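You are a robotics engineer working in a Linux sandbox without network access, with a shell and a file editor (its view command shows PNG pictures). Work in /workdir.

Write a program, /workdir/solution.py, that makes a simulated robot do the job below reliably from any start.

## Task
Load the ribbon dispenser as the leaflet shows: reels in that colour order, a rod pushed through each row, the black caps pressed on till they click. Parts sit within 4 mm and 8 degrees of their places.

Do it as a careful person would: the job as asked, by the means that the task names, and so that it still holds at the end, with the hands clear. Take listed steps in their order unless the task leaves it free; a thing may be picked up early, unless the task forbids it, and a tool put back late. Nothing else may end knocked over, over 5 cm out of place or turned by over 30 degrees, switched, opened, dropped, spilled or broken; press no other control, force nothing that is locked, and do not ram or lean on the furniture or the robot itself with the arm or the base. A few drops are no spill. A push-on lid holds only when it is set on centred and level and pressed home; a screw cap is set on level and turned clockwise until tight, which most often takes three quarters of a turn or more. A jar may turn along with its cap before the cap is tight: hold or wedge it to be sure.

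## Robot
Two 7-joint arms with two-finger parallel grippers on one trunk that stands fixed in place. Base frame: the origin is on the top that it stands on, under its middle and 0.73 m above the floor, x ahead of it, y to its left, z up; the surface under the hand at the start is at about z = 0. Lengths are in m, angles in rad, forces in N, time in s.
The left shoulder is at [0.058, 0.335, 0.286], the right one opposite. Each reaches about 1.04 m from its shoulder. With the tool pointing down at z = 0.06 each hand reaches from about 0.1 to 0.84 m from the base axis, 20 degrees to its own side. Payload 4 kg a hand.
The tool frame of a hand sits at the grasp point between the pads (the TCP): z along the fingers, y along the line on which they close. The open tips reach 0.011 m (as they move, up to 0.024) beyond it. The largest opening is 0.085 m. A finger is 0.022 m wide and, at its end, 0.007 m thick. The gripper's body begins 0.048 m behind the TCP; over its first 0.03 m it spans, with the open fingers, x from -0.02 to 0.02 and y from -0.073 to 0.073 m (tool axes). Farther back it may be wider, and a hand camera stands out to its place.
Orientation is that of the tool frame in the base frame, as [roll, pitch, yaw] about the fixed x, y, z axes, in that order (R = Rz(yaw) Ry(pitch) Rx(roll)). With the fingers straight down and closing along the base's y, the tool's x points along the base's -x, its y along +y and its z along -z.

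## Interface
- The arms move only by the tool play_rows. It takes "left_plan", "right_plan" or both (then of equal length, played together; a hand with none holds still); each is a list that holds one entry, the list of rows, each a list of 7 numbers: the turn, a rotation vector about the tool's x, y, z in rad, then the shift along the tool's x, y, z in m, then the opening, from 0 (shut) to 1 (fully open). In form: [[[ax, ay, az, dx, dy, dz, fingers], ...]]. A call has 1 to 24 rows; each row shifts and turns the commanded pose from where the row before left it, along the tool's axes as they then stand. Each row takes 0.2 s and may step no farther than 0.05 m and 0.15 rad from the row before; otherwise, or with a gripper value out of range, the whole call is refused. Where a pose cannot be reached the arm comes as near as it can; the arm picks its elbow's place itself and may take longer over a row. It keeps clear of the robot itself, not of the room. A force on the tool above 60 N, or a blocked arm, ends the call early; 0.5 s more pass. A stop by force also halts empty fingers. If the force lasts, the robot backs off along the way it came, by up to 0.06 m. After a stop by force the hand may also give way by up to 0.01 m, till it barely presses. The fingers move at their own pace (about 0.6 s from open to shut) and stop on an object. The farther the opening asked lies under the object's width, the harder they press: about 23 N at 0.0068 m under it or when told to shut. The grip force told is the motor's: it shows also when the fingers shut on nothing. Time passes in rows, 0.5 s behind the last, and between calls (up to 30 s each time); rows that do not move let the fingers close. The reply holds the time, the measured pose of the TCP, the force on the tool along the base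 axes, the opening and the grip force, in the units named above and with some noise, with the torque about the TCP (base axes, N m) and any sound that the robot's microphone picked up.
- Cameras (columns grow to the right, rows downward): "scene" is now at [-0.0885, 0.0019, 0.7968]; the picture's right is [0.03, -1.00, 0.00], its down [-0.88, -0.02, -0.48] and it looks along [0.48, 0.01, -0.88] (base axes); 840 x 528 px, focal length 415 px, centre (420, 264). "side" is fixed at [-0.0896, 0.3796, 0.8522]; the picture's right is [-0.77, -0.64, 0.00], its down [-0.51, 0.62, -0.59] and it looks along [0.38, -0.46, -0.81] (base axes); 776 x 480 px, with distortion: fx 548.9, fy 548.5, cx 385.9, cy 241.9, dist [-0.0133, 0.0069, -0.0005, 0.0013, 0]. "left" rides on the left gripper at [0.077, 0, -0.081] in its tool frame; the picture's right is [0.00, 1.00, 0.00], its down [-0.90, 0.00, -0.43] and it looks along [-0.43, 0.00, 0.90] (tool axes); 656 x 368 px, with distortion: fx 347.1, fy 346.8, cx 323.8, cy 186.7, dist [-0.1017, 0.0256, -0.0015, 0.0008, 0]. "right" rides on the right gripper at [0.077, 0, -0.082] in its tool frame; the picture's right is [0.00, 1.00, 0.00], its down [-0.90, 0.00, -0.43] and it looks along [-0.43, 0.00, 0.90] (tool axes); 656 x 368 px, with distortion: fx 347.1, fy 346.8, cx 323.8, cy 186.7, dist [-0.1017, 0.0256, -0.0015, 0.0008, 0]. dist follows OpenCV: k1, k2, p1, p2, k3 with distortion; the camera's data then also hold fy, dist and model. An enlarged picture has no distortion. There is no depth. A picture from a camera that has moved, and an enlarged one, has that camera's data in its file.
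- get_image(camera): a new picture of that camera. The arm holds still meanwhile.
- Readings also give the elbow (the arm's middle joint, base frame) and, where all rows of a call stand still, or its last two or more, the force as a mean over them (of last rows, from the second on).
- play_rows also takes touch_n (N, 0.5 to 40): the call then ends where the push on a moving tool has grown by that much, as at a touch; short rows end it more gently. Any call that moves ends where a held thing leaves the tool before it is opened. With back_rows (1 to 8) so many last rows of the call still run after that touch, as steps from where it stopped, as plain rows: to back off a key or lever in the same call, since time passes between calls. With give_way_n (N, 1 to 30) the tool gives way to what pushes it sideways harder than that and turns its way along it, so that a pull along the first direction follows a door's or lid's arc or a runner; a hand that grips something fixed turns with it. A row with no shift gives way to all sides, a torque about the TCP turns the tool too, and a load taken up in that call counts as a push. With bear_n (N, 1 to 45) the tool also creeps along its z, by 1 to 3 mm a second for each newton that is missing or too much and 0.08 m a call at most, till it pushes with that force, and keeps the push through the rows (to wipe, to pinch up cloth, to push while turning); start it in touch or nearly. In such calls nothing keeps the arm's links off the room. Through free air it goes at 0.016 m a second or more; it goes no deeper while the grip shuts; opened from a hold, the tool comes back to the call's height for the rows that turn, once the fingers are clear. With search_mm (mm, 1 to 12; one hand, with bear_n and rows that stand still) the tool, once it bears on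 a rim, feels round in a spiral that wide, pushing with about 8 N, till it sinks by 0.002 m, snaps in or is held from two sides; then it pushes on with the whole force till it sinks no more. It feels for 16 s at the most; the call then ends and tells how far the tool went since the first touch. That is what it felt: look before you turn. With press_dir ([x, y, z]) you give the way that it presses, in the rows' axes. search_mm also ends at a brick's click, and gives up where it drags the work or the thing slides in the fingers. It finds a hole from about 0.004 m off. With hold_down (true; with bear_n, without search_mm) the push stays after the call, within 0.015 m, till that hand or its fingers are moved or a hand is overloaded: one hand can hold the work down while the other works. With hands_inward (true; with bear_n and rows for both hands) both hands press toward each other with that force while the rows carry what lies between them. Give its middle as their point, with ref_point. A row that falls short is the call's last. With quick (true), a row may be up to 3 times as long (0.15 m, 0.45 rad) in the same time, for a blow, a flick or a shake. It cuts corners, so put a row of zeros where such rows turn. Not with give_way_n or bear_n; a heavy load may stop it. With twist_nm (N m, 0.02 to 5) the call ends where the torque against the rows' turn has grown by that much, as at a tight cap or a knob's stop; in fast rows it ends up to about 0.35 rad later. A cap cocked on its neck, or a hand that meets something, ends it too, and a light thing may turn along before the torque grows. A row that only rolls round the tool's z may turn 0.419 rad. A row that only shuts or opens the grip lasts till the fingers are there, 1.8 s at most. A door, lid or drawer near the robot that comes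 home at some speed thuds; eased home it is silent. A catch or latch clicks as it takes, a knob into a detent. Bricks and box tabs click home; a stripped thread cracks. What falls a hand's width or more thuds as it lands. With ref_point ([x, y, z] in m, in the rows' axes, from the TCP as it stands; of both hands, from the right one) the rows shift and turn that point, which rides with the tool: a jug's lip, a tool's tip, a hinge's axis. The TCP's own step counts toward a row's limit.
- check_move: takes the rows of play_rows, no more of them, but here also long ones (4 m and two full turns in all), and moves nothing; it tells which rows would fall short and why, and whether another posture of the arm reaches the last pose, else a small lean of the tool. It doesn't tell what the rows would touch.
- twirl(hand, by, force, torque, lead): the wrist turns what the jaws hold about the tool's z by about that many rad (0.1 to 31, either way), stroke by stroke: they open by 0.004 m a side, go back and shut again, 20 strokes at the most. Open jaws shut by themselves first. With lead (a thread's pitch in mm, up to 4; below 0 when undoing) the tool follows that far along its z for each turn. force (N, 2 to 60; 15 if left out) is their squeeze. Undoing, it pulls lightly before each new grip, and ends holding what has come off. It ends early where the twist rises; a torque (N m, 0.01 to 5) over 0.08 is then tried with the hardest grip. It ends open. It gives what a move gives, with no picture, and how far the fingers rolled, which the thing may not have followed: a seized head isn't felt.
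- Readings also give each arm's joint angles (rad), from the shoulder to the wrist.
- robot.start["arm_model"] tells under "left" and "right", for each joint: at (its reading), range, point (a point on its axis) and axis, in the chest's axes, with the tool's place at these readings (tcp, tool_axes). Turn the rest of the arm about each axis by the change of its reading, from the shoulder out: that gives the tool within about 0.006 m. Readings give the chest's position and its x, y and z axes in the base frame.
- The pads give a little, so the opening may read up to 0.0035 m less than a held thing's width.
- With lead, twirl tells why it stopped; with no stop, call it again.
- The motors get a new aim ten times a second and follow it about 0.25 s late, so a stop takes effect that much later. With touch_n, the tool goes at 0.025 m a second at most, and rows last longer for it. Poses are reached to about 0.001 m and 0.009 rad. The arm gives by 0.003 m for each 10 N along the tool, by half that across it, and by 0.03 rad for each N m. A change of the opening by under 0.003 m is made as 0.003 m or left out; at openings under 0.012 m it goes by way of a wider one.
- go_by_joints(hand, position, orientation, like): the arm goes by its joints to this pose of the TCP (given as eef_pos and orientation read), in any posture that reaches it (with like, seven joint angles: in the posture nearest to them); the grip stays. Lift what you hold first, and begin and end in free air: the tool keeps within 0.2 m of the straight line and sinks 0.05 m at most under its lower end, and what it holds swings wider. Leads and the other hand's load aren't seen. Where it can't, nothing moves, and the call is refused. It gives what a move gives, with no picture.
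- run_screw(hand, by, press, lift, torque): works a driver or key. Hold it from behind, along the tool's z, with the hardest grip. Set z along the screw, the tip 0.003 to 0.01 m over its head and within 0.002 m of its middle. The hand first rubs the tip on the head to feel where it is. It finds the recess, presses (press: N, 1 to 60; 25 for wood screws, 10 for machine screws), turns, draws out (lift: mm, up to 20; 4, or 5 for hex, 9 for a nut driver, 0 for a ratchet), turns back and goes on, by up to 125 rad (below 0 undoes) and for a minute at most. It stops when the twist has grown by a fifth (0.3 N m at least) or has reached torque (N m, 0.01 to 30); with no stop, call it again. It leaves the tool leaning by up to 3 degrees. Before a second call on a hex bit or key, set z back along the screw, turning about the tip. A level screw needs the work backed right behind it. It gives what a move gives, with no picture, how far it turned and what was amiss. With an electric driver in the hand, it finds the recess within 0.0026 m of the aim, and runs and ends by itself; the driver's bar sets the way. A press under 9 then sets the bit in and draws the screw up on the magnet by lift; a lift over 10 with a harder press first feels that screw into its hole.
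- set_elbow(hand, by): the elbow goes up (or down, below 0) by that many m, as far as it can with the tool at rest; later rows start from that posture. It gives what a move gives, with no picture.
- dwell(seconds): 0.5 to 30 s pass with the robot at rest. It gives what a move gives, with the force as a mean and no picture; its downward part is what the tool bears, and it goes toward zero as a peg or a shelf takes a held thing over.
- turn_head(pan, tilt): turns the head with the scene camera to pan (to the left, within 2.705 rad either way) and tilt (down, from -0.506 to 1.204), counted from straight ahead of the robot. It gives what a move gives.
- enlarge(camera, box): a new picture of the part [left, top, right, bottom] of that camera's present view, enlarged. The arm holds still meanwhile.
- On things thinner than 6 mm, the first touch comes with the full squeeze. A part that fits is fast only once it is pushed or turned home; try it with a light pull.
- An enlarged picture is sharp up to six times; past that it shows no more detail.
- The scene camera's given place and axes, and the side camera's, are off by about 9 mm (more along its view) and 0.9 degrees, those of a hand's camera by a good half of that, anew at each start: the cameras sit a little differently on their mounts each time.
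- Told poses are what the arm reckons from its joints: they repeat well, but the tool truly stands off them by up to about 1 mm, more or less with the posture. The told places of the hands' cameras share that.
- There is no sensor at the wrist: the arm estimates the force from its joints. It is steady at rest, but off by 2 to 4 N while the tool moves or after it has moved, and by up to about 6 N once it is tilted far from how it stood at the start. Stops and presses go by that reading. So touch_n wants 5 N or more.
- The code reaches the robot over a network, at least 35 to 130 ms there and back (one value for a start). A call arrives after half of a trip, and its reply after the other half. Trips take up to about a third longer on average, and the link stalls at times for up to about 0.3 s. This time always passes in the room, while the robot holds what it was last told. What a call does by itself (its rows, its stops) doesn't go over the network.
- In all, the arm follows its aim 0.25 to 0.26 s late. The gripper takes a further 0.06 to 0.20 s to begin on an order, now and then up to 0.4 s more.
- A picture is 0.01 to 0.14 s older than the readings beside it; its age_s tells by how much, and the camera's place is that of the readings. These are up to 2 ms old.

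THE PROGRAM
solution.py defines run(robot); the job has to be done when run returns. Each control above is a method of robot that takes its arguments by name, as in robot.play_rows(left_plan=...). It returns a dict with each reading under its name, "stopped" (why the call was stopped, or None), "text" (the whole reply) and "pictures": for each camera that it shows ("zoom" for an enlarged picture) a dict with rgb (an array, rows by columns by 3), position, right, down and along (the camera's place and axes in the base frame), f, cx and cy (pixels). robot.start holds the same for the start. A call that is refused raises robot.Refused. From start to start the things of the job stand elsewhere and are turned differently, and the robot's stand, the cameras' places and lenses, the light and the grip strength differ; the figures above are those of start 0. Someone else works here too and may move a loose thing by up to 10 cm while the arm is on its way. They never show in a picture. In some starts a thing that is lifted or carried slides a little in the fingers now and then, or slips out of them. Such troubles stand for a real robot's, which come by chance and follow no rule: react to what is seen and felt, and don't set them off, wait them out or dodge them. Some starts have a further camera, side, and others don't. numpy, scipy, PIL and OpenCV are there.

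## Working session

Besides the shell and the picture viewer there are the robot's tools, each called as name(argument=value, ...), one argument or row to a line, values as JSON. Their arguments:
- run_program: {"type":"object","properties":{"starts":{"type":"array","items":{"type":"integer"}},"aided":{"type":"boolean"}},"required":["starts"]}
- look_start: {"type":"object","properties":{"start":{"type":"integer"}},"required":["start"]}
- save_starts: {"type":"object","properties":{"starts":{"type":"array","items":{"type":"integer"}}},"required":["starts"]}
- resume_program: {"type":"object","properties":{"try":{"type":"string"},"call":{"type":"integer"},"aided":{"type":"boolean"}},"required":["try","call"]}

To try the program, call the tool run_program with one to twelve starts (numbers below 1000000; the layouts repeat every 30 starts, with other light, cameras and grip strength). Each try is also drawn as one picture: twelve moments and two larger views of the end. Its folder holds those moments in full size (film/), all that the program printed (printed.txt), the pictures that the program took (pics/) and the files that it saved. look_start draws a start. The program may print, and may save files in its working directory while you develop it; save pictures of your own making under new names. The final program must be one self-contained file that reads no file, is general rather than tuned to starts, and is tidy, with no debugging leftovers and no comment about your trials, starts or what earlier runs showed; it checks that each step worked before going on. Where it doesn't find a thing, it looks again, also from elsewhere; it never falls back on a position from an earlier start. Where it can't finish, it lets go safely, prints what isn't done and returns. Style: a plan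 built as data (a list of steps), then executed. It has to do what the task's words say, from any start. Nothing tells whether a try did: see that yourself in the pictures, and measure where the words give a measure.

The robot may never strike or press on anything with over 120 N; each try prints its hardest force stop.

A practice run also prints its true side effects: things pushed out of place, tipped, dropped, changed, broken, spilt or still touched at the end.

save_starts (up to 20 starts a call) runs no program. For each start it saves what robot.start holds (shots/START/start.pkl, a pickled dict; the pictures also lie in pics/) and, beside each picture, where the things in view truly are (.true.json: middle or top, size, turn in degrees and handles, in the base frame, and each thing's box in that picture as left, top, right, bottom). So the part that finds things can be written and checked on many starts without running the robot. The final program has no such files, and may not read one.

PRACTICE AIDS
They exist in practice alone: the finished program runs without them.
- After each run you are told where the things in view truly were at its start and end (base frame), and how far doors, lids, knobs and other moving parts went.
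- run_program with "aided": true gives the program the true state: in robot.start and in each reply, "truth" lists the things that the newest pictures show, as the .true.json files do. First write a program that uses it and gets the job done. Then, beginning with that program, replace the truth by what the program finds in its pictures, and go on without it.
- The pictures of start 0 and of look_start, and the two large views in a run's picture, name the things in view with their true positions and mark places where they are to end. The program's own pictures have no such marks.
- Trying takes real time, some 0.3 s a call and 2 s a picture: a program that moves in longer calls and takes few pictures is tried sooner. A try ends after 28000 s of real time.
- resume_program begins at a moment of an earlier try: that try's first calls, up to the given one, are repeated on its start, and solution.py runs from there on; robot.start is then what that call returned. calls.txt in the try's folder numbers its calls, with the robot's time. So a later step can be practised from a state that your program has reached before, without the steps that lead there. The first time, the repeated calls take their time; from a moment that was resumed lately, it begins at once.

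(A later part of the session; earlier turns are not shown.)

run_program(
  starts=[11100,11133,11166,11199,11232,11265,11298,11331,11364,11397],
)

```text
start 11100: the program ran to its end; ended at 592 s after 343 calls; force stops 0; side effects: none; picture: runs/041_start11100/film.png
truly, at the start (base frame, m): green ribbon reel middle [0.292, 0.246, 0.036], turned 0.0 degrees; teal ribbon reel middle [0.387, 0.09, 0.036], turned 0.0 degrees; blue ribbon reel middle [0.292, 0.142, 0.036], turned 0.0 degrees; purple ribbon reel middle [0.387, 0.194, 0.036], turned 0.0 degrees; wooden rod middle [0.253, -0.287, 0.027], turned -157.0 degrees; pink ribbon reel middle [0.292, 0.194, 0.036], turned 0.0 degrees; red ribbon reel middle [0.387, 0.246, 0.036], turned 0.0 degrees; orange ribbon reel middle [0.292, 0.09, 0.036], turned 0.0 degrees; yellow ribbon reel middle [0.387, 0.142, 0.036], turned 0.0 degrees; wooden rod middle [0.211, -0.288, 0.027], turned -157.0 degrees; black end cap middle [0.222, 0.054, 0.022], turned 0.0 degrees; black end cap middle [0.222, 0.109, 0.022], turned 0.0 degrees; ribbon dispenser middle [0.335, -0.07, 0.036], turned -90.0 degrees; ribbon work board middle [0.325, -0.07, 0.013], turned -90.0 degrees; ribbon leaflet middle [0.599, -0.146, 0.133], turned -90.0 degrees
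truly, at the end (base frame, m): green ribbon reel middle [0.296, -0.021, 0.042], turned 0.0 degrees; teal ribbon reel middle [0.296, -0.053, 0.042], turned 0.0 degrees; blue ribbon reel middle [0.295, -0.085, 0.042], turned 0.0 degrees; purple ribbon reel middle [0.296, -0.117, 0.042], turned 0.0 degrees; wooden rod middle [0.375, -0.075, 0.041], turned -180.0 degrees; pink ribbon reel middle [0.376, -0.021, 0.042], turned 0.0 degrees; red ribbon reel middle [0.375, -0.053, 0.042], turned 0.0 degrees; orange ribbon reel middle [0.376, -0.085, 0.042], turned 0.0 degrees; yellow ribbon reel middle [0.376, -0.117, 0.042], turned 0.0 degrees; wooden rod middle [0.295, -0.075, 0.041], turned -180.0 degrees; black end cap middle [0.295, 0.014, 0.041], turned 0.0 degrees; black end cap middle [0.375, 0.014, 0.041], turned 0.0 degrees; ribbon leaflet middle [0.599, -0.146, 0.133], turned -90.0 degrees
Done: the dispenser is loaded.

start 11133: the program ran to its end; ended at 567 s after 340 calls; force stops 0; side effects: none; picture: runs/041_start11133/film.png
truly, at the start (base frame, m): green ribbon reel middle [0.292, 0.396, 0.036], turned 0.0 degrees; teal ribbon reel middle [0.387, 0.24, 0.036], turned 0.0 degrees; blue ribbon reel middle [0.292, 0.292, 0.036], turned 0.0 degrees; purple ribbon reel middle [0.387, 0.344, 0.036], turned 0.0 degrees; wooden rod middle [0.253, -0.138, 0.027], turned -157.0 degrees; pink ribbon reel middle [0.292, 0.344, 0.036], turned 0.0 degrees; red ribbon reel middle [0.387, 0.396, 0.036], turned 0.0 degrees; orange ribbon reel middle [0.292, 0.24, 0.036], turned 0.0 degrees; yellow ribbon reel middle [0.387, 0.292, 0.036], turned 0.0 degrees; wooden rod middle [0.211, -0.138, 0.027], turned -157.0 degrees; black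 end cap middle [0.222, 0.204, 0.022], turned 0.0 degrees; black end cap middle [0.222, 0.259, 0.022], turned 0.0 degrees; ribbon dispenser middle [0.335, 0.08, 0.036], turned -90.0 degrees; ribbon leaflet middle [0.596, 0.028, 0.133], turned -93.0 degrees; ribbon work board middle [0.325, 0.08, 0.013], turned -90.0 degrees
truly, at the end (base frame, m): green ribbon reel middle [0.295, 0.128, 0.042], turned 0.0 degrees; teal ribbon reel middle [0.294, 0.097, 0.042], turned 0.0 degrees; blue ribbon reel middle [0.295, 0.065, 0.042], turned 0.0 degrees; purple ribbon reel middle [0.294, 0.033, 0.042], turned 0.0 degrees; wooden rod middle [0.374, 0.074, 0.041], turned 180.0 degrees; pink ribbon reel middle [0.375, 0.129, 0.042], turned 0.0 degrees; red ribbon reel middle [0.374, 0.097, 0.042], turned 0.0 degrees; orange ribbon reel middle [0.375, 0.064, 0.042], turned 0.0 degrees; yellow ribbon reel middle [0.375, 0.033, 0.042], turned 0.0 degrees; wooden rod middle [0.295, 0.075, 0.041], turned -180.0 degrees; black end cap middle [0.374, 0.163, 0.041], turned 180.0 degrees; black end cap middle [0.294, 0.163, 0.041], turned 180.0 degrees
Done: the dispenser is loaded.

start 11166: the program ran to its end; ended at 654 s after 378 calls; force stops 0; side effects: none; picture: runs/041_start11166/film.png
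truly, at the start (base frame, m): green ribbon reel middle [0.242, 0.196, 0.036], turned 0.0 degrees; teal ribbon reel middle [0.337, 0.04, 0.036], turned 0.0 degrees; blue ribbon reel middle [0.242, 0.092, 0.036], turned 0.0 degrees; purple ribbon reel middle [0.337, 0.144, 0.036], turned 0.0 degrees; wooden rod middle [0.203, -0.338, 0.027], turned -157.0 degrees; pink ribbon reel middle [0.242, 0.144, 0.036], turned 0.0 degrees; red ribbon reel middle [0.337, 0.196, 0.036], turned 0.0 degrees; orange ribbon reel middle [0.242, 0.04, 0.036], turned 0.0 degrees; yellow ribbon reel middle [0.337, 0.092, 0.036], turned 0.0 degrees; wooden rod middle [0.161, -0.338, 0.027], turned -157.0 degrees; black end cap middle [0.172, 0.004, 0.022], turned 0.0 degrees; black end cap middle [0.172, 0.059, 0.022], turned 0.0 degrees; ribbon leaflet middle [0.547, -0.096, 0.133], turned -85.0 degrees; ribbon dispenser middle [0.285, -0.12, 0.036], turned -90.0 degrees; ribbon work board middle [0.275, -0.12, 0.013], turned -90.0 degrees
truly, at the end (base frame, m): green ribbon reel middle [0.245, -0.071, 0.042], turned 0.0 degrees; teal ribbon reel middle [0.245, -0.103, 0.042], turned 0.0 degrees; blue ribbon reel middle [0.245, -0.135, 0.042], turned 0.0 degrees; purple ribbon reel middle [0.245, -0.167, 0.042], turned 0.0 degrees; wooden rod middle [0.325, -0.125, 0.041], turned -180.0 degrees; pink ribbon reel middle [0.324, -0.071, 0.042], turned 0.0 degrees; red ribbon reel middle [0.325, -0.103, 0.042], turned 0.0 degrees; orange ribbon reel middle [0.325, -0.135, 0.042], turned 0.0 degrees; yellow ribbon reel middle [0.325, -0.167, 0.042], turned 0.0 degrees; wooden rod middle [0.245, -0.125, 0.041], turned -180.0 degrees; black end cap middle [0.244, -0.037, 0.041],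 turned 0.0 degrees; black end cap middle [0.324, -0.036, 0.041], turned 0.0 degrees; ribbon dispenser middle [0.285, -0.119, 0.036], turned -90.0 degrees; ribbon leaflet middle [0.547, -0.096, 0.133], turned -85.0 degrees
Done: the dispenser is loaded.

start 11199: the program ran to its end; ended at 558 s after 337 calls; force stops 0; side effects: none; picture: runs/041_start11199/film.png
truly, at the start (base frame, m): green ribbon reel middle [0.292, 0.296, 0.036], turned 0.0 degrees; teal ribbon reel middle [0.387, 0.14, 0.036], turned 0.0 degrees; blue ribbon reel middle [0.292, 0.192, 0.036], turned 0.0 degrees; purple ribbon reel middle [0.387, 0.244, 0.036], turned 0.0 degrees; wooden rod middle [0.253, -0.237, 0.027], turned -157.0 degrees; pink ribbon reel middle [0.292, 0.244, 0.036], turned 0.0 degrees; red ribbon reel middle [0.387, 0.296, 0.036], turned 0.0 degrees; orange ribbon reel middle [0.292, 0.14, 0.036], turned 0.0 degrees; yellow ribbon reel middle [0.387, 0.192, 0.036], turned 0.0 degrees; wooden rod middle [0.211, -0.238, 0.027], turned -157.0 degrees; black end cap middle [0.222, 0.104, 0.022], turned 0.0 degrees; black end cap middle [0.222, 0.159, 0.022], turned 0.0 degrees; ribbon dispenser middle [0.335, -0.02, 0.036], turned -90.0 degrees; ribbon leaflet middle [0.584, -0.005, 0.133], turned -92.0 degrees; ribbon work board middle [0.325, -0.02, 0.013], turned -90.0 degrees
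truly, at the end (base frame, m): green ribbon reel middle [0.294, 0.029, 0.042], turned -180.0 degrees; teal ribbon reel middle [0.295, -0.003, 0.042], turned 0.0 degrees; blue ribbon reel middle [0.295, -0.035, 0.042], turned 0.0 degrees; purple ribbon reel middle [0.295, -0.067, 0.042], turned 0.0 degrees; wooden rod middle [0.374, -0.024, 0.041], turned -180.0 degrees; pink ribbon reel middle [0.375, 0.029, 0.042], turned 0.0 degrees; red ribbon reel middle [0.374, -0.003, 0.042], turned 0.0 degrees; orange ribbon reel middle [0.375, -0.035, 0.042], turned 0.0 degrees; yellow ribbon reel middle [0.375, -0.066, 0.042], turned 0.0 degrees; wooden rod middle [0.295, -0.025, 0.041], turned -180.0 degrees; black end cap middle [0.374, 0.064, 0.041], turned 0.0 degrees; black end cap middle [0.294, 0.064, 0.041], turned 0.0 degrees
Done: the dispenser is loaded.

start 11232: the program ran to its end; ended at 572 s after 340 calls; force stops 0; side effects: none; picture: runs/041_start11232/film.png
truly, at the start (base frame, m): green ribbon reel middle [0.242, 0.296, 0.036], turned 0.0 degrees; teal ribbon reel middle [0.337, 0.14, 0.036], turned 0.0 degrees; blue ribbon reel middle [0.242, 0.192, 0.036], turned 0.0 degrees; purple ribbon reel middle [0.337, 0.244, 0.036], turned 0.0 degrees; wooden rod middle [0.203, -0.238, 0.027], turned -157.0 degrees; pink ribbon reel middle [0.242, 0.244, 0.036], turned 0.0 degrees; red ribbon reel middle [0.337, 0.296, 0.036], turned 0.0 degrees; orange ribbon reel middle [0.242, 0.14, 0.036], turned 0.0 degrees; yellow ribbon reel middle [0.337, 0.192, 0.036], turned 0.0 degrees; wooden rod middle [0.161, -0.238, 0.027], turned -157.0 degrees; black end cap middle [0.172, 0.104, 0.022], turned 0.0 degrees; black end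 cap middle [0.172, 0.159, 0.022], turned 0.0 degrees; ribbon leaflet middle [0.526, -0.017, 0.133], turned -91.0 degrees; ribbon dispenser middle [0.285, -0.02, 0.036], turned -90.0 degrees; ribbon work board middle [0.275, -0.02, 0.013], turned -90.0 degrees
truly, at the end (base frame, m): green ribbon reel middle [0.245, 0.029, 0.042], turned 0.0 degrees; teal ribbon reel middle [0.245, -0.003, 0.042], turned 0.0 degrees; blue ribbon reel middle [0.245, -0.035, 0.042], turned 0.0 degrees; purple ribbon reel middle [0.244, -0.067, 0.042], turned 0.0 degrees; wooden rod middle [0.325, -0.025, 0.041], turned -180.0 degrees; pink ribbon reel middle [0.324, 0.029, 0.042], turned -180.0 degrees; red ribbon reel middle [0.325, -0.003, 0.042], turned 0.0 degrees; orange ribbon reel middle [0.324, -0.035, 0.042], turned 0.0 degrees; yellow ribbon reel middle [0.325, -0.067, 0.042], turned 0.0 degrees; wooden rod middle [0.245, -0.025, 0.041], turned -180.0 degrees; black end cap middle [0.244, 0.064, 0.041], turned 0.0 degrees; black end cap middle [0.324, 0.064, 0.041], turned 0.0 degrees
Done: the dispenser is loaded.

start 11265: the program ran to its end; ended at 573 s after 346 calls; force stops 0; side effects: none; picture: runs/041_start11265/film.png
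truly, at the start (base frame, m): green ribbon reel middle [0.292, 0.246, 0.036], turned 0.0 degrees; teal ribbon reel middle [0.387, 0.09, 0.036], turned 0.0 degrees; blue ribbon reel middle [0.292, 0.142, 0.036], turned 0.0 degrees; purple ribbon reel middle [0.387, 0.194, 0.036], turned 0.0 degrees; wooden rod middle [0.253, -0.287, 0.027], turned -157.0 degrees; pink ribbon reel middle [0.292, 0.194, 0.036], turned 0.0 degrees; red ribbon reel middle [0.387, 0.246, 0.036], turned 0.0 degrees; orange ribbon reel middle [0.292, 0.09, 0.036], turned 0.0 degrees; yellow ribbon reel middle [0.387, 0.142, 0.036], turned 0.0 degrees; wooden rod middle [0.211, -0.288, 0.027], turned -157.0 degrees; black end cap middle [0.222, 0.054, 0.022], turned 0.0 degrees; black end cap middle [0.222, 0.109, 0.022], turned 0.0 degrees; ribbon leaflet middle [0.597, -0.027, 0.133], turned -84.0 degrees; ribbon dispenser middle [0.335, -0.07, 0.036], turned -90.0 degrees; ribbon work board middle [0.325, -0.07, 0.013], turned -90.0 degrees
truly, at the end (base frame, m): green ribbon reel middle [0.296, -0.021, 0.042], turned 0.0 degrees; teal ribbon reel middle [0.296, -0.053, 0.042], turned 0.0 degrees; blue ribbon reel middle [0.296, -0.085, 0.042], turned 0.0 degrees; purple ribbon reel middle [0.296, -0.117, 0.042], turned 0.0 degrees; wooden rod middle [0.376, -0.075, 0.041], turned -180.0 degrees; pink ribbon reel middle [0.376, -0.021, 0.042], turned 0.0 degrees; red ribbon reel middle [0.376, -0.053, 0.042], turned 0.0 degrees; orange ribbon reel middle [0.377, -0.085, 0.042], turned 1.0 degrees; yellow ribbon reel middle [0.377, -0.117, 0.042], turned 0.0 degrees; wooden rod middle [0.296, -0.075, 0.041], turned -180.0 degrees; black end cap middle [0.296, 0.014, 0.041], turned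 0.0 degrees; black end cap middle [0.376, 0.014, 0.041], turned 0.0 degrees
Done: the dispenser is loaded.

start 11298: the program ran to its end; ended at 583 s after 347 calls; force stops 0; side effects: none; picture: runs/041_start11298/film.png
truly, at the start (base frame, m): green ribbon reel middle [0.292, 0.246, 0.036], turned 0.0 degrees; teal ribbon reel middle [0.387, 0.09, 0.036], turned 0.0 degrees; blue ribbon reel middle [0.292, 0.142, 0.036], turned 0.0 degrees; purple ribbon reel middle [0.387, 0.194, 0.036], turned 0.0 degrees; wooden rod middle [0.253, -0.288, 0.027], turned -157.0 degrees; pink ribbon reel middle [0.292, 0.194, 0.036], turned 0.0 degrees; red ribbon reel middle [0.387, 0.246, 0.036], turned 0.0 degrees; orange ribbon reel middle [0.292, 0.09, 0.036], turned 0.0 degrees; yellow ribbon reel middle [0.387, 0.142, 0.036], turned 0.0 degrees; wooden rod middle [0.211, -0.288, 0.027], turned -157.0 degrees; black end cap middle [0.222, 0.054, 0.022], turned 0.0 degrees; black end cap middle [0.222, 0.109, 0.022], turned 0.0 degrees; ribbon leaflet middle [0.586, -0.096, 0.133], turned -93.0 degrees; ribbon dispenser middle [0.335, -0.07, 0.036], turned -90.0 degrees; ribbon work board middle [0.325, -0.07, 0.013], turned -90.0 degrees
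truly, at the end (base frame, m): green ribbon reel middle [0.295, -0.022, 0.042], turned 0.0 degrees; teal ribbon reel middle [0.295, -0.054, 0.042], turned 0.0 degrees; blue ribbon reel middle [0.295, -0.085, 0.042], turned 0.0 degrees; purple ribbon reel middle [0.294, -0.118, 0.042], turned -1.0 degrees; wooden rod middle [0.375, -0.075, 0.041], turned -180.0 degrees; pink ribbon reel middle [0.375, -0.022, 0.042], turned 0.0 degrees; red ribbon reel middle [0.375, -0.053, 0.042], turned 0.0 degrees; orange ribbon reel middle [0.375, -0.085, 0.042], turned 0.0 degrees; yellow ribbon reel middle [0.374, -0.117, 0.042], turned 0.0 degrees; wooden rod middle [0.295, -0.075, 0.041], turned -180.0 degrees; black end cap middle [0.294, 0.013, 0.041], turned 0.0 degrees; black end cap middle [0.374, 0.013, 0.041], turned 0.0 degrees
Done: the dispenser is loaded.

start 11331: the program ran to its end; ended at 562 s after 338 calls; force stops 0; side effects: none; picture: runs/041_start11331/film.png
truly, at the start (base frame, m): green ribbon reel middle [0.292, 0.346, 0.036], turned 0.0 degrees; teal ribbon reel middle [0.387, 0.19, 0.036], turned 0.0 degrees; blue ribbon reel middle [0.292, 0.242, 0.036], turned 0.0 degrees; purple ribbon reel middle [0.387, 0.294, 0.036], turned 0.0 degrees; wooden rod middle [0.253, -0.188, 0.027], turned -157.0 degrees; pink ribbon reel middle [0.292, 0.294, 0.036], turned 0.0 degrees; red ribbon reel middle [0.387, 0.346, 0.036], turned 0.0 degrees; orange ribbon reel middle [0.292, 0.19, 0.036], turned 0.0 degrees; yellow ribbon reel middle [0.387, 0.242, 0.036], turned 0.0 degrees; wooden rod middle [0.211, -0.188, 0.027], turned -157.0 degrees; black end cap middle [0.222, 0.154, 0.022], turned 0.0 degrees; black end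 cap middle [0.222, 0.209, 0.022], turned 0.0 degrees; ribbon dispenser middle [0.335, 0.03, 0.036], turned -90.0 degrees; ribbon work board middle [0.325, 0.03, 0.013], turned -90.0 degrees; ribbon leaflet middle [0.582, -0.038, 0.133], turned -91.0 degrees
truly, at the end (base frame, m): green ribbon reel middle [0.294, 0.078, 0.042], turned 180.0 degrees; teal ribbon reel middle [0.296, 0.047, 0.042], turned 0.0 degrees; blue ribbon reel middle [0.296, 0.015, 0.042], turned 0.0 degrees; purple ribbon reel middle [0.295, -0.017, 0.042], turned 0.0 degrees; wooden rod middle [0.375, 0.025, 0.041], turned -180.0 degrees; pink ribbon reel middle [0.374, 0.079, 0.042], turned 180.0 degrees; red ribbon reel middle [0.375, 0.047, 0.042], turned 0.0 degrees; orange ribbon reel middle [0.376, 0.015, 0.042], turned 0.0 degrees; yellow ribbon reel middle [0.376, -0.017, 0.042], turned 0.0 degrees; wooden rod middle [0.295, 0.025, 0.041], turned 180.0 degrees; black end cap middle [0.375, 0.113, 0.041], turned 0.0 degrees; black end cap middle [0.295, 0.114, 0.041], turned 179.0 degrees
Done: the dispenser is loaded.

start 11364: the program ran to its end; ended at 640 s after 386 calls; force stops 0; side effects: none; picture: runs/041_start11364/film.png
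truly, at the start (base frame, m): green ribbon reel middle [0.242, 0.296, 0.036], turned 0.0 degrees; teal ribbon reel middle [0.337, 0.14, 0.036], turned 0.0 degrees; blue ribbon reel middle [0.242, 0.192, 0.036], turned 0.0 degrees; purple ribbon reel middle [0.337, 0.244, 0.036], turned 0.0 degrees; wooden rod middle [0.203, -0.238, 0.027], turned -157.0 degrees; pink ribbon reel middle [0.242, 0.244, 0.036], turned 0.0 degrees; red ribbon reel middle [0.337, 0.296, 0.036], turned 0.0 degrees; orange ribbon reel middle [0.242, 0.14, 0.036], turned 0.0 degrees; yellow ribbon reel middle [0.337, 0.192, 0.036], turned 0.0 degrees; wooden rod middle [0.161, -0.238, 0.027], turned -157.0 degrees; black end cap middle [0.172, 0.104, 0.022], turned 0.0 degrees; black end cap middle [0.172, 0.159, 0.022], turned 0.0 degrees; ribbon leaflet middle [0.545, -0.076, 0.133], turned -92.0 degrees; ribbon dispenser middle [0.285, -0.02, 0.036], turned -90.0 degrees; ribbon work board middle [0.275, -0.02, 0.013], turned -90.0 degrees
truly, at the end (base frame, m): green ribbon reel middle [0.244, 0.028, 0.042], turned 0.0 degrees; teal ribbon reel middle [0.245, -0.003, 0.042], turned 0.0 degrees; blue ribbon reel middle [0.245, -0.035, 0.042], turned -180.0 degrees; purple ribbon reel middle [0.245, -0.067, 0.042], turned 0.0 degrees; wooden rod middle [0.324, -0.025, 0.041], turned -180.0 degrees; pink ribbon reel middle [0.324, 0.028, 0.042], turned -179.0 degrees; red ribbon reel middle [0.325, -0.003, 0.042], turned 0.0 degrees; orange ribbon reel middle [0.325, -0.035, 0.042], turned 0.0 degrees; yellow ribbon reel middle [0.325, -0.067, 0.042], turned 0.0 degrees; wooden rod middle [0.245, -0.026, 0.041], turned -180.0 degrees; black end cap middle [0.324, 0.063, 0.041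], turned 0.0 degrees; black end cap middle [0.244, 0.063, 0.041], turned -180.0 degrees
green reel of the near row: the green reel slipped out of the fingers
Done: the dispenser is loaded.

start 11397: the program ran to its end; ended at 572 s after 351 calls; force stops 0; side effects: none; picture: runs/041_start11397/film.png
truly, at the start (base frame, m): green ribbon reel middle [0.242, 0.246, 0.036], turned 0.0 degrees; teal ribbon reel middle [0.337, 0.09, 0.036], turned 0.0 degrees; blue ribbon reel middle [0.242, 0.142, 0.036], turned 0.0 degrees; purple ribbon reel middle [0.337, 0.194, 0.036], turned 0.0 degrees; wooden rod middle [0.203, -0.288, 0.027], turned -157.0 degrees; pink ribbon reel middle [0.242, 0.194, 0.036], turned 0.0 degrees; red ribbon reel middle [0.337, 0.246, 0.036], turned 0.0 degrees; orange ribbon reel middle [0.242, 0.09, 0.036], turned 0.0 degrees; yellow ribbon reel middle [0.337, 0.142, 0.036], turned 0.0 degrees; wooden rod middle [0.161, -0.288, 0.027], turned -157.0 degrees; black end cap middle [0.172, 0.054, 0.022], turned 0.0 degrees; black end cap middle [0.172, 0.109, 0.022], turned 0.0 degrees; ribbon leaflet middle [0.546, -0.057, 0.133], turned -93.0 degrees; ribbon dispenser middle [0.285, -0.07, 0.036], turned -90.0 degrees; ribbon work board middle [0.275, -0.07, 0.013], turned -90.0 degrees
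truly, at the end (base frame, m): green ribbon reel middle [0.245, -0.022, 0.042], turned -180.0 degrees; teal ribbon reel middle [0.245, -0.054, 0.042], turned 0.0 degrees; blue ribbon reel middle [0.246, -0.086, 0.042], turned 0.0 degrees; purple ribbon reel middle [0.245, -0.117, 0.042], turned 0.0 degrees; wooden rod middle [0.325, -0.076, 0.041], turned 180.0 degrees; pink ribbon reel middle [0.324, -0.022, 0.042], turned -180.0 degrees; red ribbon reel middle [0.326, -0.054, 0.042], turned 0.0 degrees; orange ribbon reel middle [0.326, -0.086, 0.042], turned 0.0 degrees; yellow ribbon reel middle [0.326, -0.118, 0.042], turned 0.0 degrees; wooden rod middle [0.245, -0.076, 0.041], turned 180.0 degrees; black end cap middle [0.245, 0.013, 0.041], turned 0.0 degrees; black end cap middle [0.325, 0.013, 0.041], turned 0.0 degrees
yellow reel of the far row: the yellow reel isn't seen in its place
Done: the dispenser is loaded.
```

```bash
cd /workdir && python3 - <<'E'
import cv2,glob,json,numpy as np
tiles=[]
for d in sorted(glob.glob('runs/041_*')):
    im=cv2.imread(d+'/film.png')[600:,:640]; f=sorted(glob.glob(d+'/pics/*_zoom.png'),key=lambda f:int(f.split('/')[-1].split('_')[0]))[-1]
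    t=cv2.resize(cv2.imread(f),(400,252),interpolation=cv2.INTER_AREA); cv2.putText(t,d[-5:],(4,18),0,.6,(0,255,255),2); tiles.append(t)
f=sorted(glob.glob('runs/041_start11397/pics/*_zoom.png'))[2]; tiles.append(cv2.resize(cv2.imread(f),(400,252),interpolation=cv2.INTER_AREA))
tiles.append(cv2.resize(cv2.imread(sorted(glob.glob('runs/041_start11397/film/*.png'))[-1]),(400,252),interpolation=cv2.INTER_AREA))
cv2.imwrite('v.png',np.vstack([np.hstack(tiles[k:k+4]) for k in (0,4,8)]))
E
```

```text
(no output)
```

View /workdir/v.png

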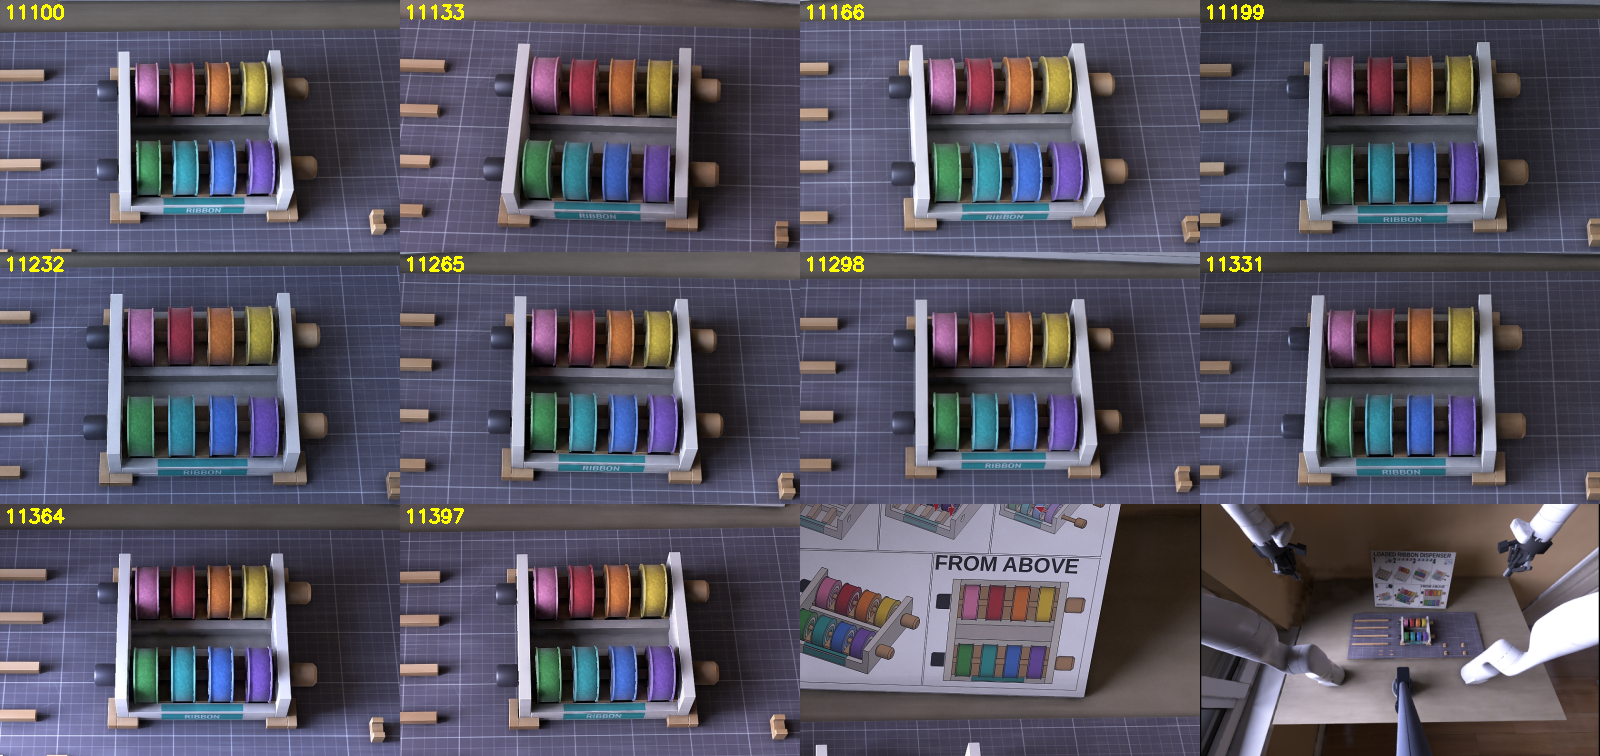

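run_program(
  starts=[21001,21034,21067,21100,21133,21166,21199,21232,21265,21298],
)

```text
start 21001: the program ran to its end; ended at 574 s after 339 calls; force stops 0; side effects: none; picture: runs/042_start21001/film.png
truly, at the start (base frame, m): green ribbon reel middle [0.292, 0.346, 0.036], turned 0.0 degrees; teal ribbon reel middle [0.387, 0.19, 0.036], turned 0.0 degrees; blue ribbon reel middle [0.292, 0.242, 0.036], turned 0.0 degrees; purple ribbon reel middle [0.387, 0.294, 0.036], turned 0.0 degrees; wooden rod middle [0.253, -0.188, 0.027], turned -157.0 degrees; pink ribbon reel middle [0.292, 0.294, 0.036], turned 0.0 degrees; red ribbon reel middle [0.387, 0.346, 0.036], turned 0.0 degrees; orange ribbon reel middle [0.292, 0.19, 0.036], turned 0.0 degrees; yellow ribbon reel middle [0.387, 0.242, 0.036], turned 0.0 degrees; wooden rod middle [0.211, -0.188, 0.027], turned -157.0 degrees; black end cap middle [0.222, 0.154, 0.022], turned 0.0 degrees; black end cap middle [0.222, 0.209, 0.022], turned 0.0 degrees; ribbon dispenser middle [0.335, 0.03, 0.036], turned -90.0 degrees; ribbon work board middle [0.325, 0.03, 0.013], turned -90.0 degrees; ribbon leaflet middle [0.599, -0.017, 0.133], turned -86.0 degrees
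truly, at the end (base frame, m): green ribbon reel middle [0.294, 0.078, 0.042], turned -180.0 degrees; teal ribbon reel middle [0.295, 0.047, 0.042], turned 0.0 degrees; blue ribbon reel middle [0.295, 0.015, 0.042], turned 0.0 degrees; purple ribbon reel middle [0.295, -0.018, 0.042], turned 0.0 degrees; wooden rod middle [0.375, 0.025, 0.041], turned -180.0 degrees; pink ribbon reel middle [0.374, 0.078, 0.042], turned -180.0 degrees; red ribbon reel middle [0.374, 0.047, 0.042], turned -180.0 degrees; orange ribbon reel middle [0.374, 0.014, 0.042], turned 0.0 degrees; yellow ribbon reel middle [0.376, -0.017, 0.042], turned 0.0 degrees; wooden rod middle [0.295, 0.025, 0.041], turned -180.0 degrees; black end cap middle [0.374, 0.114, 0.041], turned 0.0 degrees; black end cap middle [0.295, 0.113, 0.041], turned 180.0 degrees
Done: the dispenser is loaded.

start 21034: the program ran to its end; ended at 123 s after 66 calls; force stops 0; side effects: none; picture: runs/042_start21034/film.png
truly, at the start (base frame, m): green ribbon reel middle [0.242, 0.296, 0.036], turned 0.0 degrees; teal ribbon reel middle [0.337, 0.14, 0.036], turned 0.0 degrees; blue ribbon reel middle [0.242, 0.192, 0.036], turned 0.0 degrees; purple ribbon reel middle [0.337, 0.244, 0.036], turned 0.0 degrees; wooden rod middle [0.203, -0.238, 0.027], turned -157.0 degrees; pink ribbon reel middle [0.242, 0.244, 0.036], turned 0.0 degrees; red ribbon reel middle [0.337, 0.296, 0.036], turned 0.0 degrees; orange ribbon reel middle [0.242, 0.14, 0.036], turned 0.0 degrees; yellow ribbon reel middle [0.337, 0.192, 0.036], turned 0.0 degrees; wooden rod middle [0.161, -0.238, 0.027], turned -157.0 degrees; black end cap middle [0.172, 0.104, 0.022], turned 0.0 degrees; black end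 cap middle [0.172, 0.159, 0.022], turned 0.0 degrees; ribbon leaflet middle [0.554, 0.026, 0.133], turned -87.0 degrees; ribbon dispenser middle [0.285, -0.02, 0.036], turned -90.0 degrees; ribbon work board middle [0.275, -0.02, 0.013], turned -90.0 degrees
truly, at the end (base frame, m): green ribbon reel middle [0.242, 0.296, 0.036], turned 0.0 degrees; teal ribbon reel middle [0.337, 0.14, 0.036], turned 0.0 degrees; blue ribbon reel middle [0.242, 0.192, 0.036], turned 0.0 degrees; purple ribbon reel middle [0.337, 0.244, 0.036], turned 0.0 degrees; wooden rod middle [0.203, -0.238, 0.027], turned -157.0 degrees; pink ribbon reel middle [0.242, 0.244, 0.036], turned 0.0 degrees; red ribbon reel middle [0.337, 0.296, 0.036], turned 0.0 degrees; orange ribbon reel middle [0.242, 0.14, 0.036], turned 0.0 degrees; yellow ribbon reel middle [0.337, 0.192, 0.036], turned 0.0 degrees; wooden rod middle [0.161, -0.238, 0.027], turned -157.0 degrees; black end cap middle [0.172, 0.104, 0.022], turned 0.0 degrees; black end cap middle [0.172, 0.159, 0.022], turned 0.0 degrees
Once more: the right camera's views of the dispenser don't agree
Once more: the right camera's views of the dispenser don't agree
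Stopped: the right camera's views of the dispenser don't agree
Not done: the whole job

start 21067: the program ran to its end; ended at 568 s after 339 calls; force stops 0; side effects: none; picture: runs/042_start21067/film.png
truly, at the start (base frame, m): green ribbon reel middle [0.292, 0.346, 0.036], turned 0.0 degrees; teal ribbon reel middle [0.387, 0.19, 0.036], turned 0.0 degrees; blue ribbon reel middle [0.292, 0.242, 0.036], turned 0.0 degrees; purple ribbon reel middle [0.387, 0.294, 0.036], turned 0.0 degrees; wooden rod middle [0.253, -0.188, 0.027], turned -157.0 degrees; pink ribbon reel middle [0.292, 0.294, 0.036], turned 0.0 degrees; red ribbon reel middle [0.387, 0.346, 0.036], turned 0.0 degrees; orange ribbon reel middle [0.292, 0.19, 0.036], turned 0.0 degrees; yellow ribbon reel middle [0.387, 0.242, 0.036], turned 0.0 degrees; wooden rod middle [0.211, -0.188, 0.027], turned -157.0 degrees; black end cap middle [0.222, 0.154, 0.022], turned 0.0 degrees; black end cap middle [0.222, 0.209, 0.022], turned 0.0 degrees; ribbon dispenser middle [0.335, 0.03, 0.036], turned -90.0 degrees; ribbon work board middle [0.325, 0.03, 0.013], turned -90.0 degrees; ribbon leaflet middle [0.611, -0.013, 0.133], turned -91.0 degrees
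truly, at the end (base frame, m): green ribbon reel middle [0.294, 0.079, 0.042], turned -180.0 degrees; teal ribbon reel middle [0.295, 0.047, 0.042], turned 0.0 degrees; blue ribbon reel middle [0.295, 0.015, 0.042], turned 0.0 degrees; purple ribbon reel middle [0.295, -0.018, 0.042], turned 0.0 degrees; wooden rod middle [0.375, 0.025, 0.041], turned -180.0 degrees; pink ribbon reel middle [0.374, 0.078, 0.042], turned -180.0 degrees; red ribbon reel middle [0.375, 0.047, 0.042], turned 0.0 degrees; orange ribbon reel middle [0.375, 0.015, 0.042], turned 0.0 degrees; yellow ribbon reel middle [0.376, -0.017, 0.042], turned 0.0 degrees; wooden rod middle [0.294, 0.025, 0.041], turned 180.0 degrees; black end cap middle [0.374, 0.114, 0.041], turned 0.0 degrees; black end cap middle [0.295, 0.113, 0.041], turned 0.0 degrees
Done: the dispenser is loaded.

start 21100: the program ran to its end; ended at 571 s after 341 calls; force stops 0; side effects: none; picture: runs/042_start21100/film.png
truly, at the start (base frame, m): green ribbon reel middle [0.292, 0.196, 0.036], turned 0.0 degrees; teal ribbon reel middle [0.387, 0.04, 0.036], turned 0.0 degrees; blue ribbon reel middle [0.292, 0.092, 0.036], turned 0.0 degrees; purple ribbon reel middle [0.387, 0.144, 0.036], turned 0.0 degrees; wooden rod middle [0.253, -0.337, 0.027], turned -157.0 degrees; pink ribbon reel middle [0.292, 0.144, 0.036], turned 0.0 degrees; red ribbon reel middle [0.387, 0.196, 0.036], turned 0.0 degrees; orange ribbon reel middle [0.292, 0.04, 0.036], turned 0.0 degrees; yellow ribbon reel middle [0.387, 0.092, 0.036], turned 0.0 degrees; wooden rod middle [0.211, -0.338, 0.027], turned -157.0 degrees; black end cap middle [0.222, 0.004, 0.022], turned 0.0 degrees; black end cap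 middle [0.222, 0.059, 0.022], turned 0.0 degrees; ribbon dispenser middle [0.335, -0.12, 0.036], turned -90.0 degrees; ribbon leaflet middle [0.598, -0.057, 0.133], turned -85.0 degrees; ribbon work board middle [0.325, -0.12, 0.013], turned -90.0 degrees
truly, at the end (base frame, m): green ribbon reel middle [0.296, -0.072, 0.042], turned 0.0 degrees; teal ribbon reel middle [0.296, -0.103, 0.042], turned 0.0 degrees; blue ribbon reel middle [0.296, -0.135, 0.042], turned 0.0 degrees; purple ribbon reel middle [0.296, -0.167, 0.042], turned 0.0 degrees; wooden rod middle [0.375, -0.125, 0.041], turned -180.0 degrees; pink ribbon reel middle [0.376, -0.071, 0.042], turned 0.0 degrees; red ribbon reel middle [0.376, -0.103, 0.042], turned 0.0 degrees; orange ribbon reel middle [0.376, -0.135, 0.042], turned 0.0 degrees; yellow ribbon reel middle [0.376, -0.167, 0.042], turned 0.0 degrees; wooden rod middle [0.295, -0.125, 0.041], turned -180.0 degrees; black end cap middle [0.375, -0.036, 0.041], turned 0.0 degrees; black end cap middle [0.295, -0.036, 0.041], turned 0.0 degrees; ribbon dispenser middle [0.335, -0.119, 0.036], turned -90.0 degrees
Done: the dispenser is loaded.

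start 21133: the program ran to its end; ended at 685 s after 405 calls; force stops 0; side effects: none; picture: runs/042_start21133/film.png
truly, at the start (base frame, m): green ribbon reel middle [0.292, 0.246, 0.036], turned 0.0 degrees; teal ribbon reel middle [0.387, 0.09, 0.036], turned 0.0 degrees; blue ribbon reel middle [0.292, 0.142, 0.036], turned 0.0 degrees; purple ribbon reel middle [0.387, 0.194, 0.036], turned 0.0 degrees; wooden rod middle [0.253, -0.288, 0.027], turned -157.0 degrees; pink ribbon reel middle [0.292, 0.194, 0.036], turned 0.0 degrees; red ribbon reel middle [0.387, 0.246, 0.036], turned 0.0 degrees; orange ribbon reel middle [0.292, 0.09, 0.036], turned 0.0 degrees; yellow ribbon reel middle [0.387, 0.142, 0.036], turned 0.0 degrees; wooden rod middle [0.211, -0.288, 0.027], turned -157.0 degrees; black end cap middle [0.222, 0.054, 0.022], turned 0.0 degrees; black end cap middle [0.222, 0.109, 0.022], turned 0.0 degrees; ribbon leaflet middle [0.591, -0.066, 0.133], turned -94.0 degrees; ribbon dispenser middle [0.335, -0.07, 0.036], turned -90.0 degrees; ribbon work board middle [0.325, -0.07, 0.013], turned -90.0 degrees
truly, at the end (base frame, m): green ribbon reel middle [0.295, -0.021, 0.042], turned 0.0 degrees; teal ribbon reel middle [0.295, -0.053, 0.042], turned 0.0 degrees; blue ribbon reel middle [0.294, -0.085, 0.042], turned 0.0 degrees; purple ribbon reel middle [0.296, -0.117, 0.042], turned 0.0 degrees; wooden rod middle [0.375, -0.075, 0.041], turned 180.0 degrees; pink ribbon reel middle [0.375, -0.021, 0.042], turned 0.0 degrees; red ribbon reel middle [0.375, -0.053, 0.042], turned 0.0 degrees; orange ribbon reel middle [0.375, -0.085, 0.042], turned 0.0 degrees; yellow ribbon reel middle [0.375, -0.117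, 0.042], turned 0.0 degrees; wooden rod middle [0.295, -0.075, 0.041], turned -180.0 degrees; black end cap middle [0.295, 0.014, 0.041], turned 0.0 degrees; black end cap middle [0.375, 0.014, 0.041], turned 0.0 degrees
orange reel of the far row: the orange reel needs a better grip
blue reel of the near row: the blue reel needs a better grip
Done: the dispenser is loaded.

start 21166: the program ran to its end; ended at 1037 s after 630 calls; force stops 1, the hardest at 68 N; side effects: none; picture: runs/042_start21166/film.png
truly, at the start (base frame, m): green ribbon reel middle [0.242, 0.296, 0.036], turned 0.0 degrees; teal ribbon reel middle [0.337, 0.14, 0.036], turned 0.0 degrees; blue ribbon reel middle [0.242, 0.192, 0.036], turned 0.0 degrees; purple ribbon reel middle [0.337, 0.244, 0.036], turned 0.0 degrees; wooden rod middle [0.203, -0.238, 0.027], turned -157.0 degrees; pink ribbon reel middle [0.242, 0.244, 0.036], turned 0.0 degrees; red ribbon reel middle [0.337, 0.296, 0.036], turned 0.0 degrees; orange ribbon reel middle [0.242, 0.14, 0.036], turned 0.0 degrees; yellow ribbon reel middle [0.337, 0.192, 0.036], turned 0.0 degrees; wooden rod middle [0.161, -0.238, 0.027], turned -157.0 degrees; black end cap middle [0.172, 0.104, 0.022], turned 0.0 degrees; black end cap middle [0.172, 0.159, 0.022], turned 0.0 degrees; ribbon leaflet middle [0.551, -0.022, 0.133], turned -91.0 degrees; ribbon dispenser middle [0.285, -0.02, 0.036], turned -90.0 degrees; ribbon work board middle [0.275, -0.02, 0.013], turned -90.0 degrees
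truly, at the end (base frame, m): green ribbon reel middle [0.38, -0.024, 0.059], turned 6.0 degrees; teal ribbon reel middle [0.347, -0.049, 0.053], turned 1.0 degrees; blue ribbon reel middle [0.345, -0.087, 0.063], turned -133.0 degrees; purple ribbon reel middle [0.349, -0.114, 0.054], turned -157.0 degrees; wooden rod middle [0.426, -0.072, 0.039], turned -174.0 degrees; pink ribbon reel middle [0.424, -0.013, 0.04], turned -9.0 degrees; red ribbon reel middle [0.426, -0.045, 0.04], turned 2.0 degrees; orange ribbon reel middle [0.427, -0.077, 0.039], turned 2.0 degrees; yellow ribbon reel middle [0.429, -0.109, 0.039], turned 1.0 degrees; wooden rod middle [0.352, -0.156, 0.048], turned -144.0 degrees; black end cap middle [0.171, 0.104, 0.021], turned 0.0 degrees; black end cap middle [0.171, 0.159, 0.021], turned 0.0 degrees; ribbon dispenser middle [0.385, -0.063, 0.041], turned -87.0 degrees; ribbon work board middle [0.275, -0.02, 0.013], turned -90.0 degrees; ribbon leaflet middle [0.552, -0.022, 0.133], turned -91.0 degrees
wood rod of the near row: the wood rod is nowhere to be seen
blue reel of the near row: no longer seen in its place
blue reel of the near row: the blue reel won't go into its pocket
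purple reel of the near row: no longer seen in its place
wood rod of the far row: no longer seen in its place
purple reel of the near row: the purple reel needs a better grip
Once more: the left arm was stopped: stopped in row 10 (left hand): the force on the tool passed its limit at 68 N (the readings are from after the stop); the commanded pose is now the measured one
Once more: the left arm fell short of its aim
Stopped: the left arm fell short of its aim
Not done: purple reel of the near row, blue reel of the near row, wood rod of the far row, wood rod of the near row, black cap of the far row, black cap of the near row

start 21199: the program ran to its end; ended at 595 s after 363 calls; force stops 0; side effects: none; picture: runs/042_start21199/film.png
truly, at the start (base frame, m): green ribbon reel middle [0.242, 0.246, 0.036], turned 0.0 degrees; teal ribbon reel middle [0.337, 0.09, 0.036], turned 0.0 degrees; blue ribbon reel middle [0.242, 0.142, 0.036], turned 0.0 degrees; purple ribbon reel middle [0.337, 0.194, 0.036], turned 0.0 degrees; wooden rod middle [0.203, -0.288, 0.027], turned -157.0 degrees; pink ribbon reel middle [0.242, 0.194, 0.036], turned 0.0 degrees; red ribbon reel middle [0.337, 0.246, 0.036], turned 0.0 degrees; orange ribbon reel middle [0.242, 0.09, 0.036], turned 0.0 degrees; yellow ribbon reel middle [0.337, 0.142, 0.036], turned 0.0 degrees; wooden rod middle [0.161, -0.288, 0.027], turned -157.0 degrees; black end cap middle [0.172, 0.054, 0.022], turned 0.0 degrees; black end cap middle [0.172, 0.109, 0.022], turned 0.0 degrees; ribbon leaflet middle [0.542, -0.148, 0.133], turned -90.0 degrees; ribbon dispenser middle [0.285, -0.07, 0.036], turned -90.0 degrees; ribbon work board middle [0.275, -0.07, 0.013], turned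 -90.0 degrees
truly, at the end (base frame, m): green ribbon reel middle [0.245, -0.022, 0.042], turned 0.0 degrees; teal ribbon reel middle [0.245, -0.054, 0.042], turned 0.0 degrees; blue ribbon reel middle [0.245, -0.086, 0.042], turned 0.0 degrees; purple ribbon reel middle [0.246, -0.117, 0.042], turned 0.0 degrees; wooden rod middle [0.325, -0.076, 0.041], turned -180.0 degrees; pink ribbon reel middle [0.325, -0.022, 0.042], turned 0.0 degrees; red ribbon reel middle [0.325, -0.053, 0.042], turned 0.0 degrees; orange ribbon reel middle [0.325, -0.085, 0.042], turned 0.0 degrees; yellow ribbon reel middle [0.326, -0.117, 0.042], turned 0.0 degrees; wooden rod middle [0.245, -0.076, 0.041], turned -180.0 degrees; black end cap middle [0.324, 0.013, 0.041], turned 0.0 degrees; black end cap middle [0.244, 0.013, 0.041], turned 0.0 degrees; ribbon leaflet middle [0.542, -0.148, 0.133], turned -90.0 degrees
green reel of the near row: the green reel slipped out of the fingers
Done: the dispenser is loaded.

start 21232: the program ran to its end; ended at 588 s after 344 calls; force stops 0; side effects: none; picture: runs/042_start21232/film.png
truly, at the start (base frame, m): green ribbon reel middle [0.242, 0.296, 0.036], turned 0.0 degrees; teal ribbon reel middle [0.337, 0.14, 0.036], turned 0.0 degrees; blue ribbon reel middle [0.242, 0.192, 0.036], turned 0.0 degrees; purple ribbon reel middle [0.337, 0.244, 0.036], turned 0.0 degrees; wooden rod middle [0.203, -0.238, 0.027], turned -157.0 degrees; pink ribbon reel middle [0.242, 0.244, 0.036], turned 0.0 degrees; red ribbon reel middle [0.337, 0.296, 0.036], turned 0.0 degrees; orange ribbon reel middle [0.242, 0.14, 0.036], turned 0.0 degrees; yellow ribbon reel middle [0.337, 0.192, 0.036], turned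 0.0 degrees; wooden rod middle [0.161, -0.238, 0.027], turned -157.0 degrees; black end cap middle [0.172, 0.104, 0.022], turned 0.0 degrees; black end cap middle [0.172, 0.159, 0.022], turned 0.0 degrees; ribbon leaflet middle [0.527, -0.081, 0.133], turned -89.0 degrees; ribbon dispenser middle [0.285, -0.02, 0.036], turned -90.0 degrees; ribbon work board middle [0.275, -0.02, 0.013], turned -90.0 degrees
truly, at the end (base frame, m): green ribbon reel middle [0.243, 0.028, 0.042], turned -179.0 degrees; teal ribbon reel middle [0.245, -0.003, 0.042], turned 0.0 degrees; blue ribbon reel middle [0.245, -0.035, 0.042], turned 0.0 degrees; purple ribbon reel middle [0.245, -0.067, 0.042], turned 0.0 degrees; wooden rod middle [0.324, -0.025, 0.041], turned -180.0 degrees; pink ribbon reel middle [0.325, 0.029, 0.042], turned 0.0 degrees; red ribbon reel middle [0.324, -0.003, 0.042], turned 0.0 degrees; orange ribbon reel middle [0.324, -0.035, 0.042], turned 0.0 degrees; yellow ribbon reel middle [0.325, -0.067, 0.042], turned 0.0 degrees; wooden rod middle [0.244, -0.025, 0.041], turned -180.0 degrees; black end cap middle [0.244, 0.064, 0.041], turned 0.0 degrees; black end cap middle [0.324, 0.064, 0.041], turned 0.0 degrees
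Done: the dispenser is loaded.

start 21265: the program ran to its end; ended at 568 s after 347 calls; force stops 0; side effects: none; picture: runs/042_start21265/film.png
truly, at the start (base frame, m): green ribbon reel middle [0.242, 0.246, 0.036], turned 0.0 degrees; teal ribbon reel middle [0.337, 0.09, 0.036], turned 0.0 degrees; blue ribbon reel middle [0.242, 0.142, 0.036], turned 0.0 degrees; purple ribbon reel middle [0.337, 0.194, 0.036], turned 0.0 degrees; wooden rod middle [0.203, -0.288, 0.027], turned -157.0 degrees; pink ribbon reel middle [0.242, 0.194, 0.036], turned 0.0 degrees; red ribbon reel middle [0.337, 0.246, 0.036], turned 0.0 degrees; orange ribbon reel middle [0.242, 0.09, 0.036], turned 0.0 degrees; yellow ribbon reel middle [0.337, 0.142, 0.036], turned 0.0 degrees; wooden rod middle [0.161, -0.288, 0.027], turned -157.0 degrees; black end cap middle [0.172, 0.054, 0.022], turned 0.0 degrees; black end cap middle [0.172, 0.109, 0.022], turned 0.0 degrees; ribbon leaflet middle [0.538, -0.146, 0.133], turned -86.0 degrees; ribbon dispenser middle [0.285, -0.07, 0.036], turned -90.0 degrees; ribbon work board middle [0.275, -0.07, 0.013], turned -90.0 degrees
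truly, at the end (base frame, m): green ribbon reel middle [0.245, -0.022, 0.042], turned -179.0 degrees; teal ribbon reel middle [0.246, -0.053, 0.042], turned 0.0 degrees; blue ribbon reel middle [0.246, -0.085, 0.042], turned 0.0 degrees; purple ribbon reel middle [0.246, -0.117, 0.042], turned 0.0 degrees; wooden rod middle [0.325, -0.075, 0.041], turned -180.0 degrees; pink ribbon reel middle [0.325, -0.021, 0.042], turned 180.0 degrees; red ribbon reel middle [0.326, -0.053, 0.042], turned 0.0 degrees; orange ribbon reel middle [0.326, -0.085, 0.042], turned 0.0 degrees; yellow ribbon reel middle [0.326, -0.117, 0.042], turned 0.0 degrees; wooden rod middle [0.245, -0.075, 0.041], turned -180.0 degrees; black end cap middle [0.245, 0.014, 0.041], turned 0.0 degrees; black end cap middle [0.325, 0.013, 0.041], turned 0.0 degrees; ribbon leaflet middle [0.538, -0.146, 0.133], turned -86.0 degrees
Done: the dispenser is loaded.

start 21298: the program ran to its end; ended at 557 s after 345 calls; force stops 0; side effects: none; picture: runs/042_start21298/film.png
truly, at the start (base frame, m): green ribbon reel middle [0.292, 0.246, 0.036], turned 0.0 degrees; teal ribbon reel middle [0.387, 0.09, 0.036], turned 0.0 degrees; blue ribbon reel middle [0.292, 0.142, 0.036], turned 0.0 degrees; purple ribbon reel middle [0.387, 0.194, 0.036], turned 0.0 degrees; wooden rod middle [0.253, -0.288, 0.027], turned -157.0 degrees; pink ribbon reel middle [0.292, 0.194, 0.036], turned 0.0 degrees; red ribbon reel middle [0.387, 0.246, 0.036], turned 0.0 degrees; orange ribbon reel middle [0.292, 0.09, 0.036], turned 0.0 degrees; yellow ribbon reel middle [0.387, 0.142, 0.036], turned 0.0 degrees; wooden rod middle [0.211, -0.288, 0.027], turned -157.0 degrees; black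 end cap middle [0.222, 0.054, 0.022], turned 0.0 degrees; black end cap middle [0.222, 0.109, 0.022], turned 0.0 degrees; ribbon leaflet middle [0.59, -0.025, 0.133], turned -93.0 degrees; ribbon dispenser middle [0.335, -0.07, 0.036], turned -90.0 degrees; ribbon work board middle [0.325, -0.07, 0.013], turned -90.0 degrees
truly, at the end (base frame, m): green ribbon reel middle [0.296, -0.021, 0.042], turned 0.0 degrees; teal ribbon reel middle [0.296, -0.053, 0.042], turned 0.0 degrees; blue ribbon reel middle [0.296, -0.085, 0.042], turned 0.0 degrees; purple ribbon reel middle [0.296, -0.117, 0.042], turned 0.0 degrees; wooden rod middle [0.375, -0.076, 0.041], turned -180.0 degrees; pink ribbon reel middle [0.376, -0.021, 0.042], turned 0.0 degrees; red ribbon reel middle [0.376, -0.053, 0.042], turned 0.0 degrees; orange ribbon reel middle [0.376, -0.085, 0.042], turned 0.0 degrees; yellow ribbon reel middle [0.376, -0.117, 0.042], turned 0.0 degrees; wooden rod middle [0.295, -0.075, 0.041], turned -180.0 degrees; black end cap middle [0.295, 0.013, 0.041], turned 0.0 degrees; black end cap middle [0.375, 0.013, 0.041], turned 0.0 degrees
Done: the dispenser is loaded.
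```

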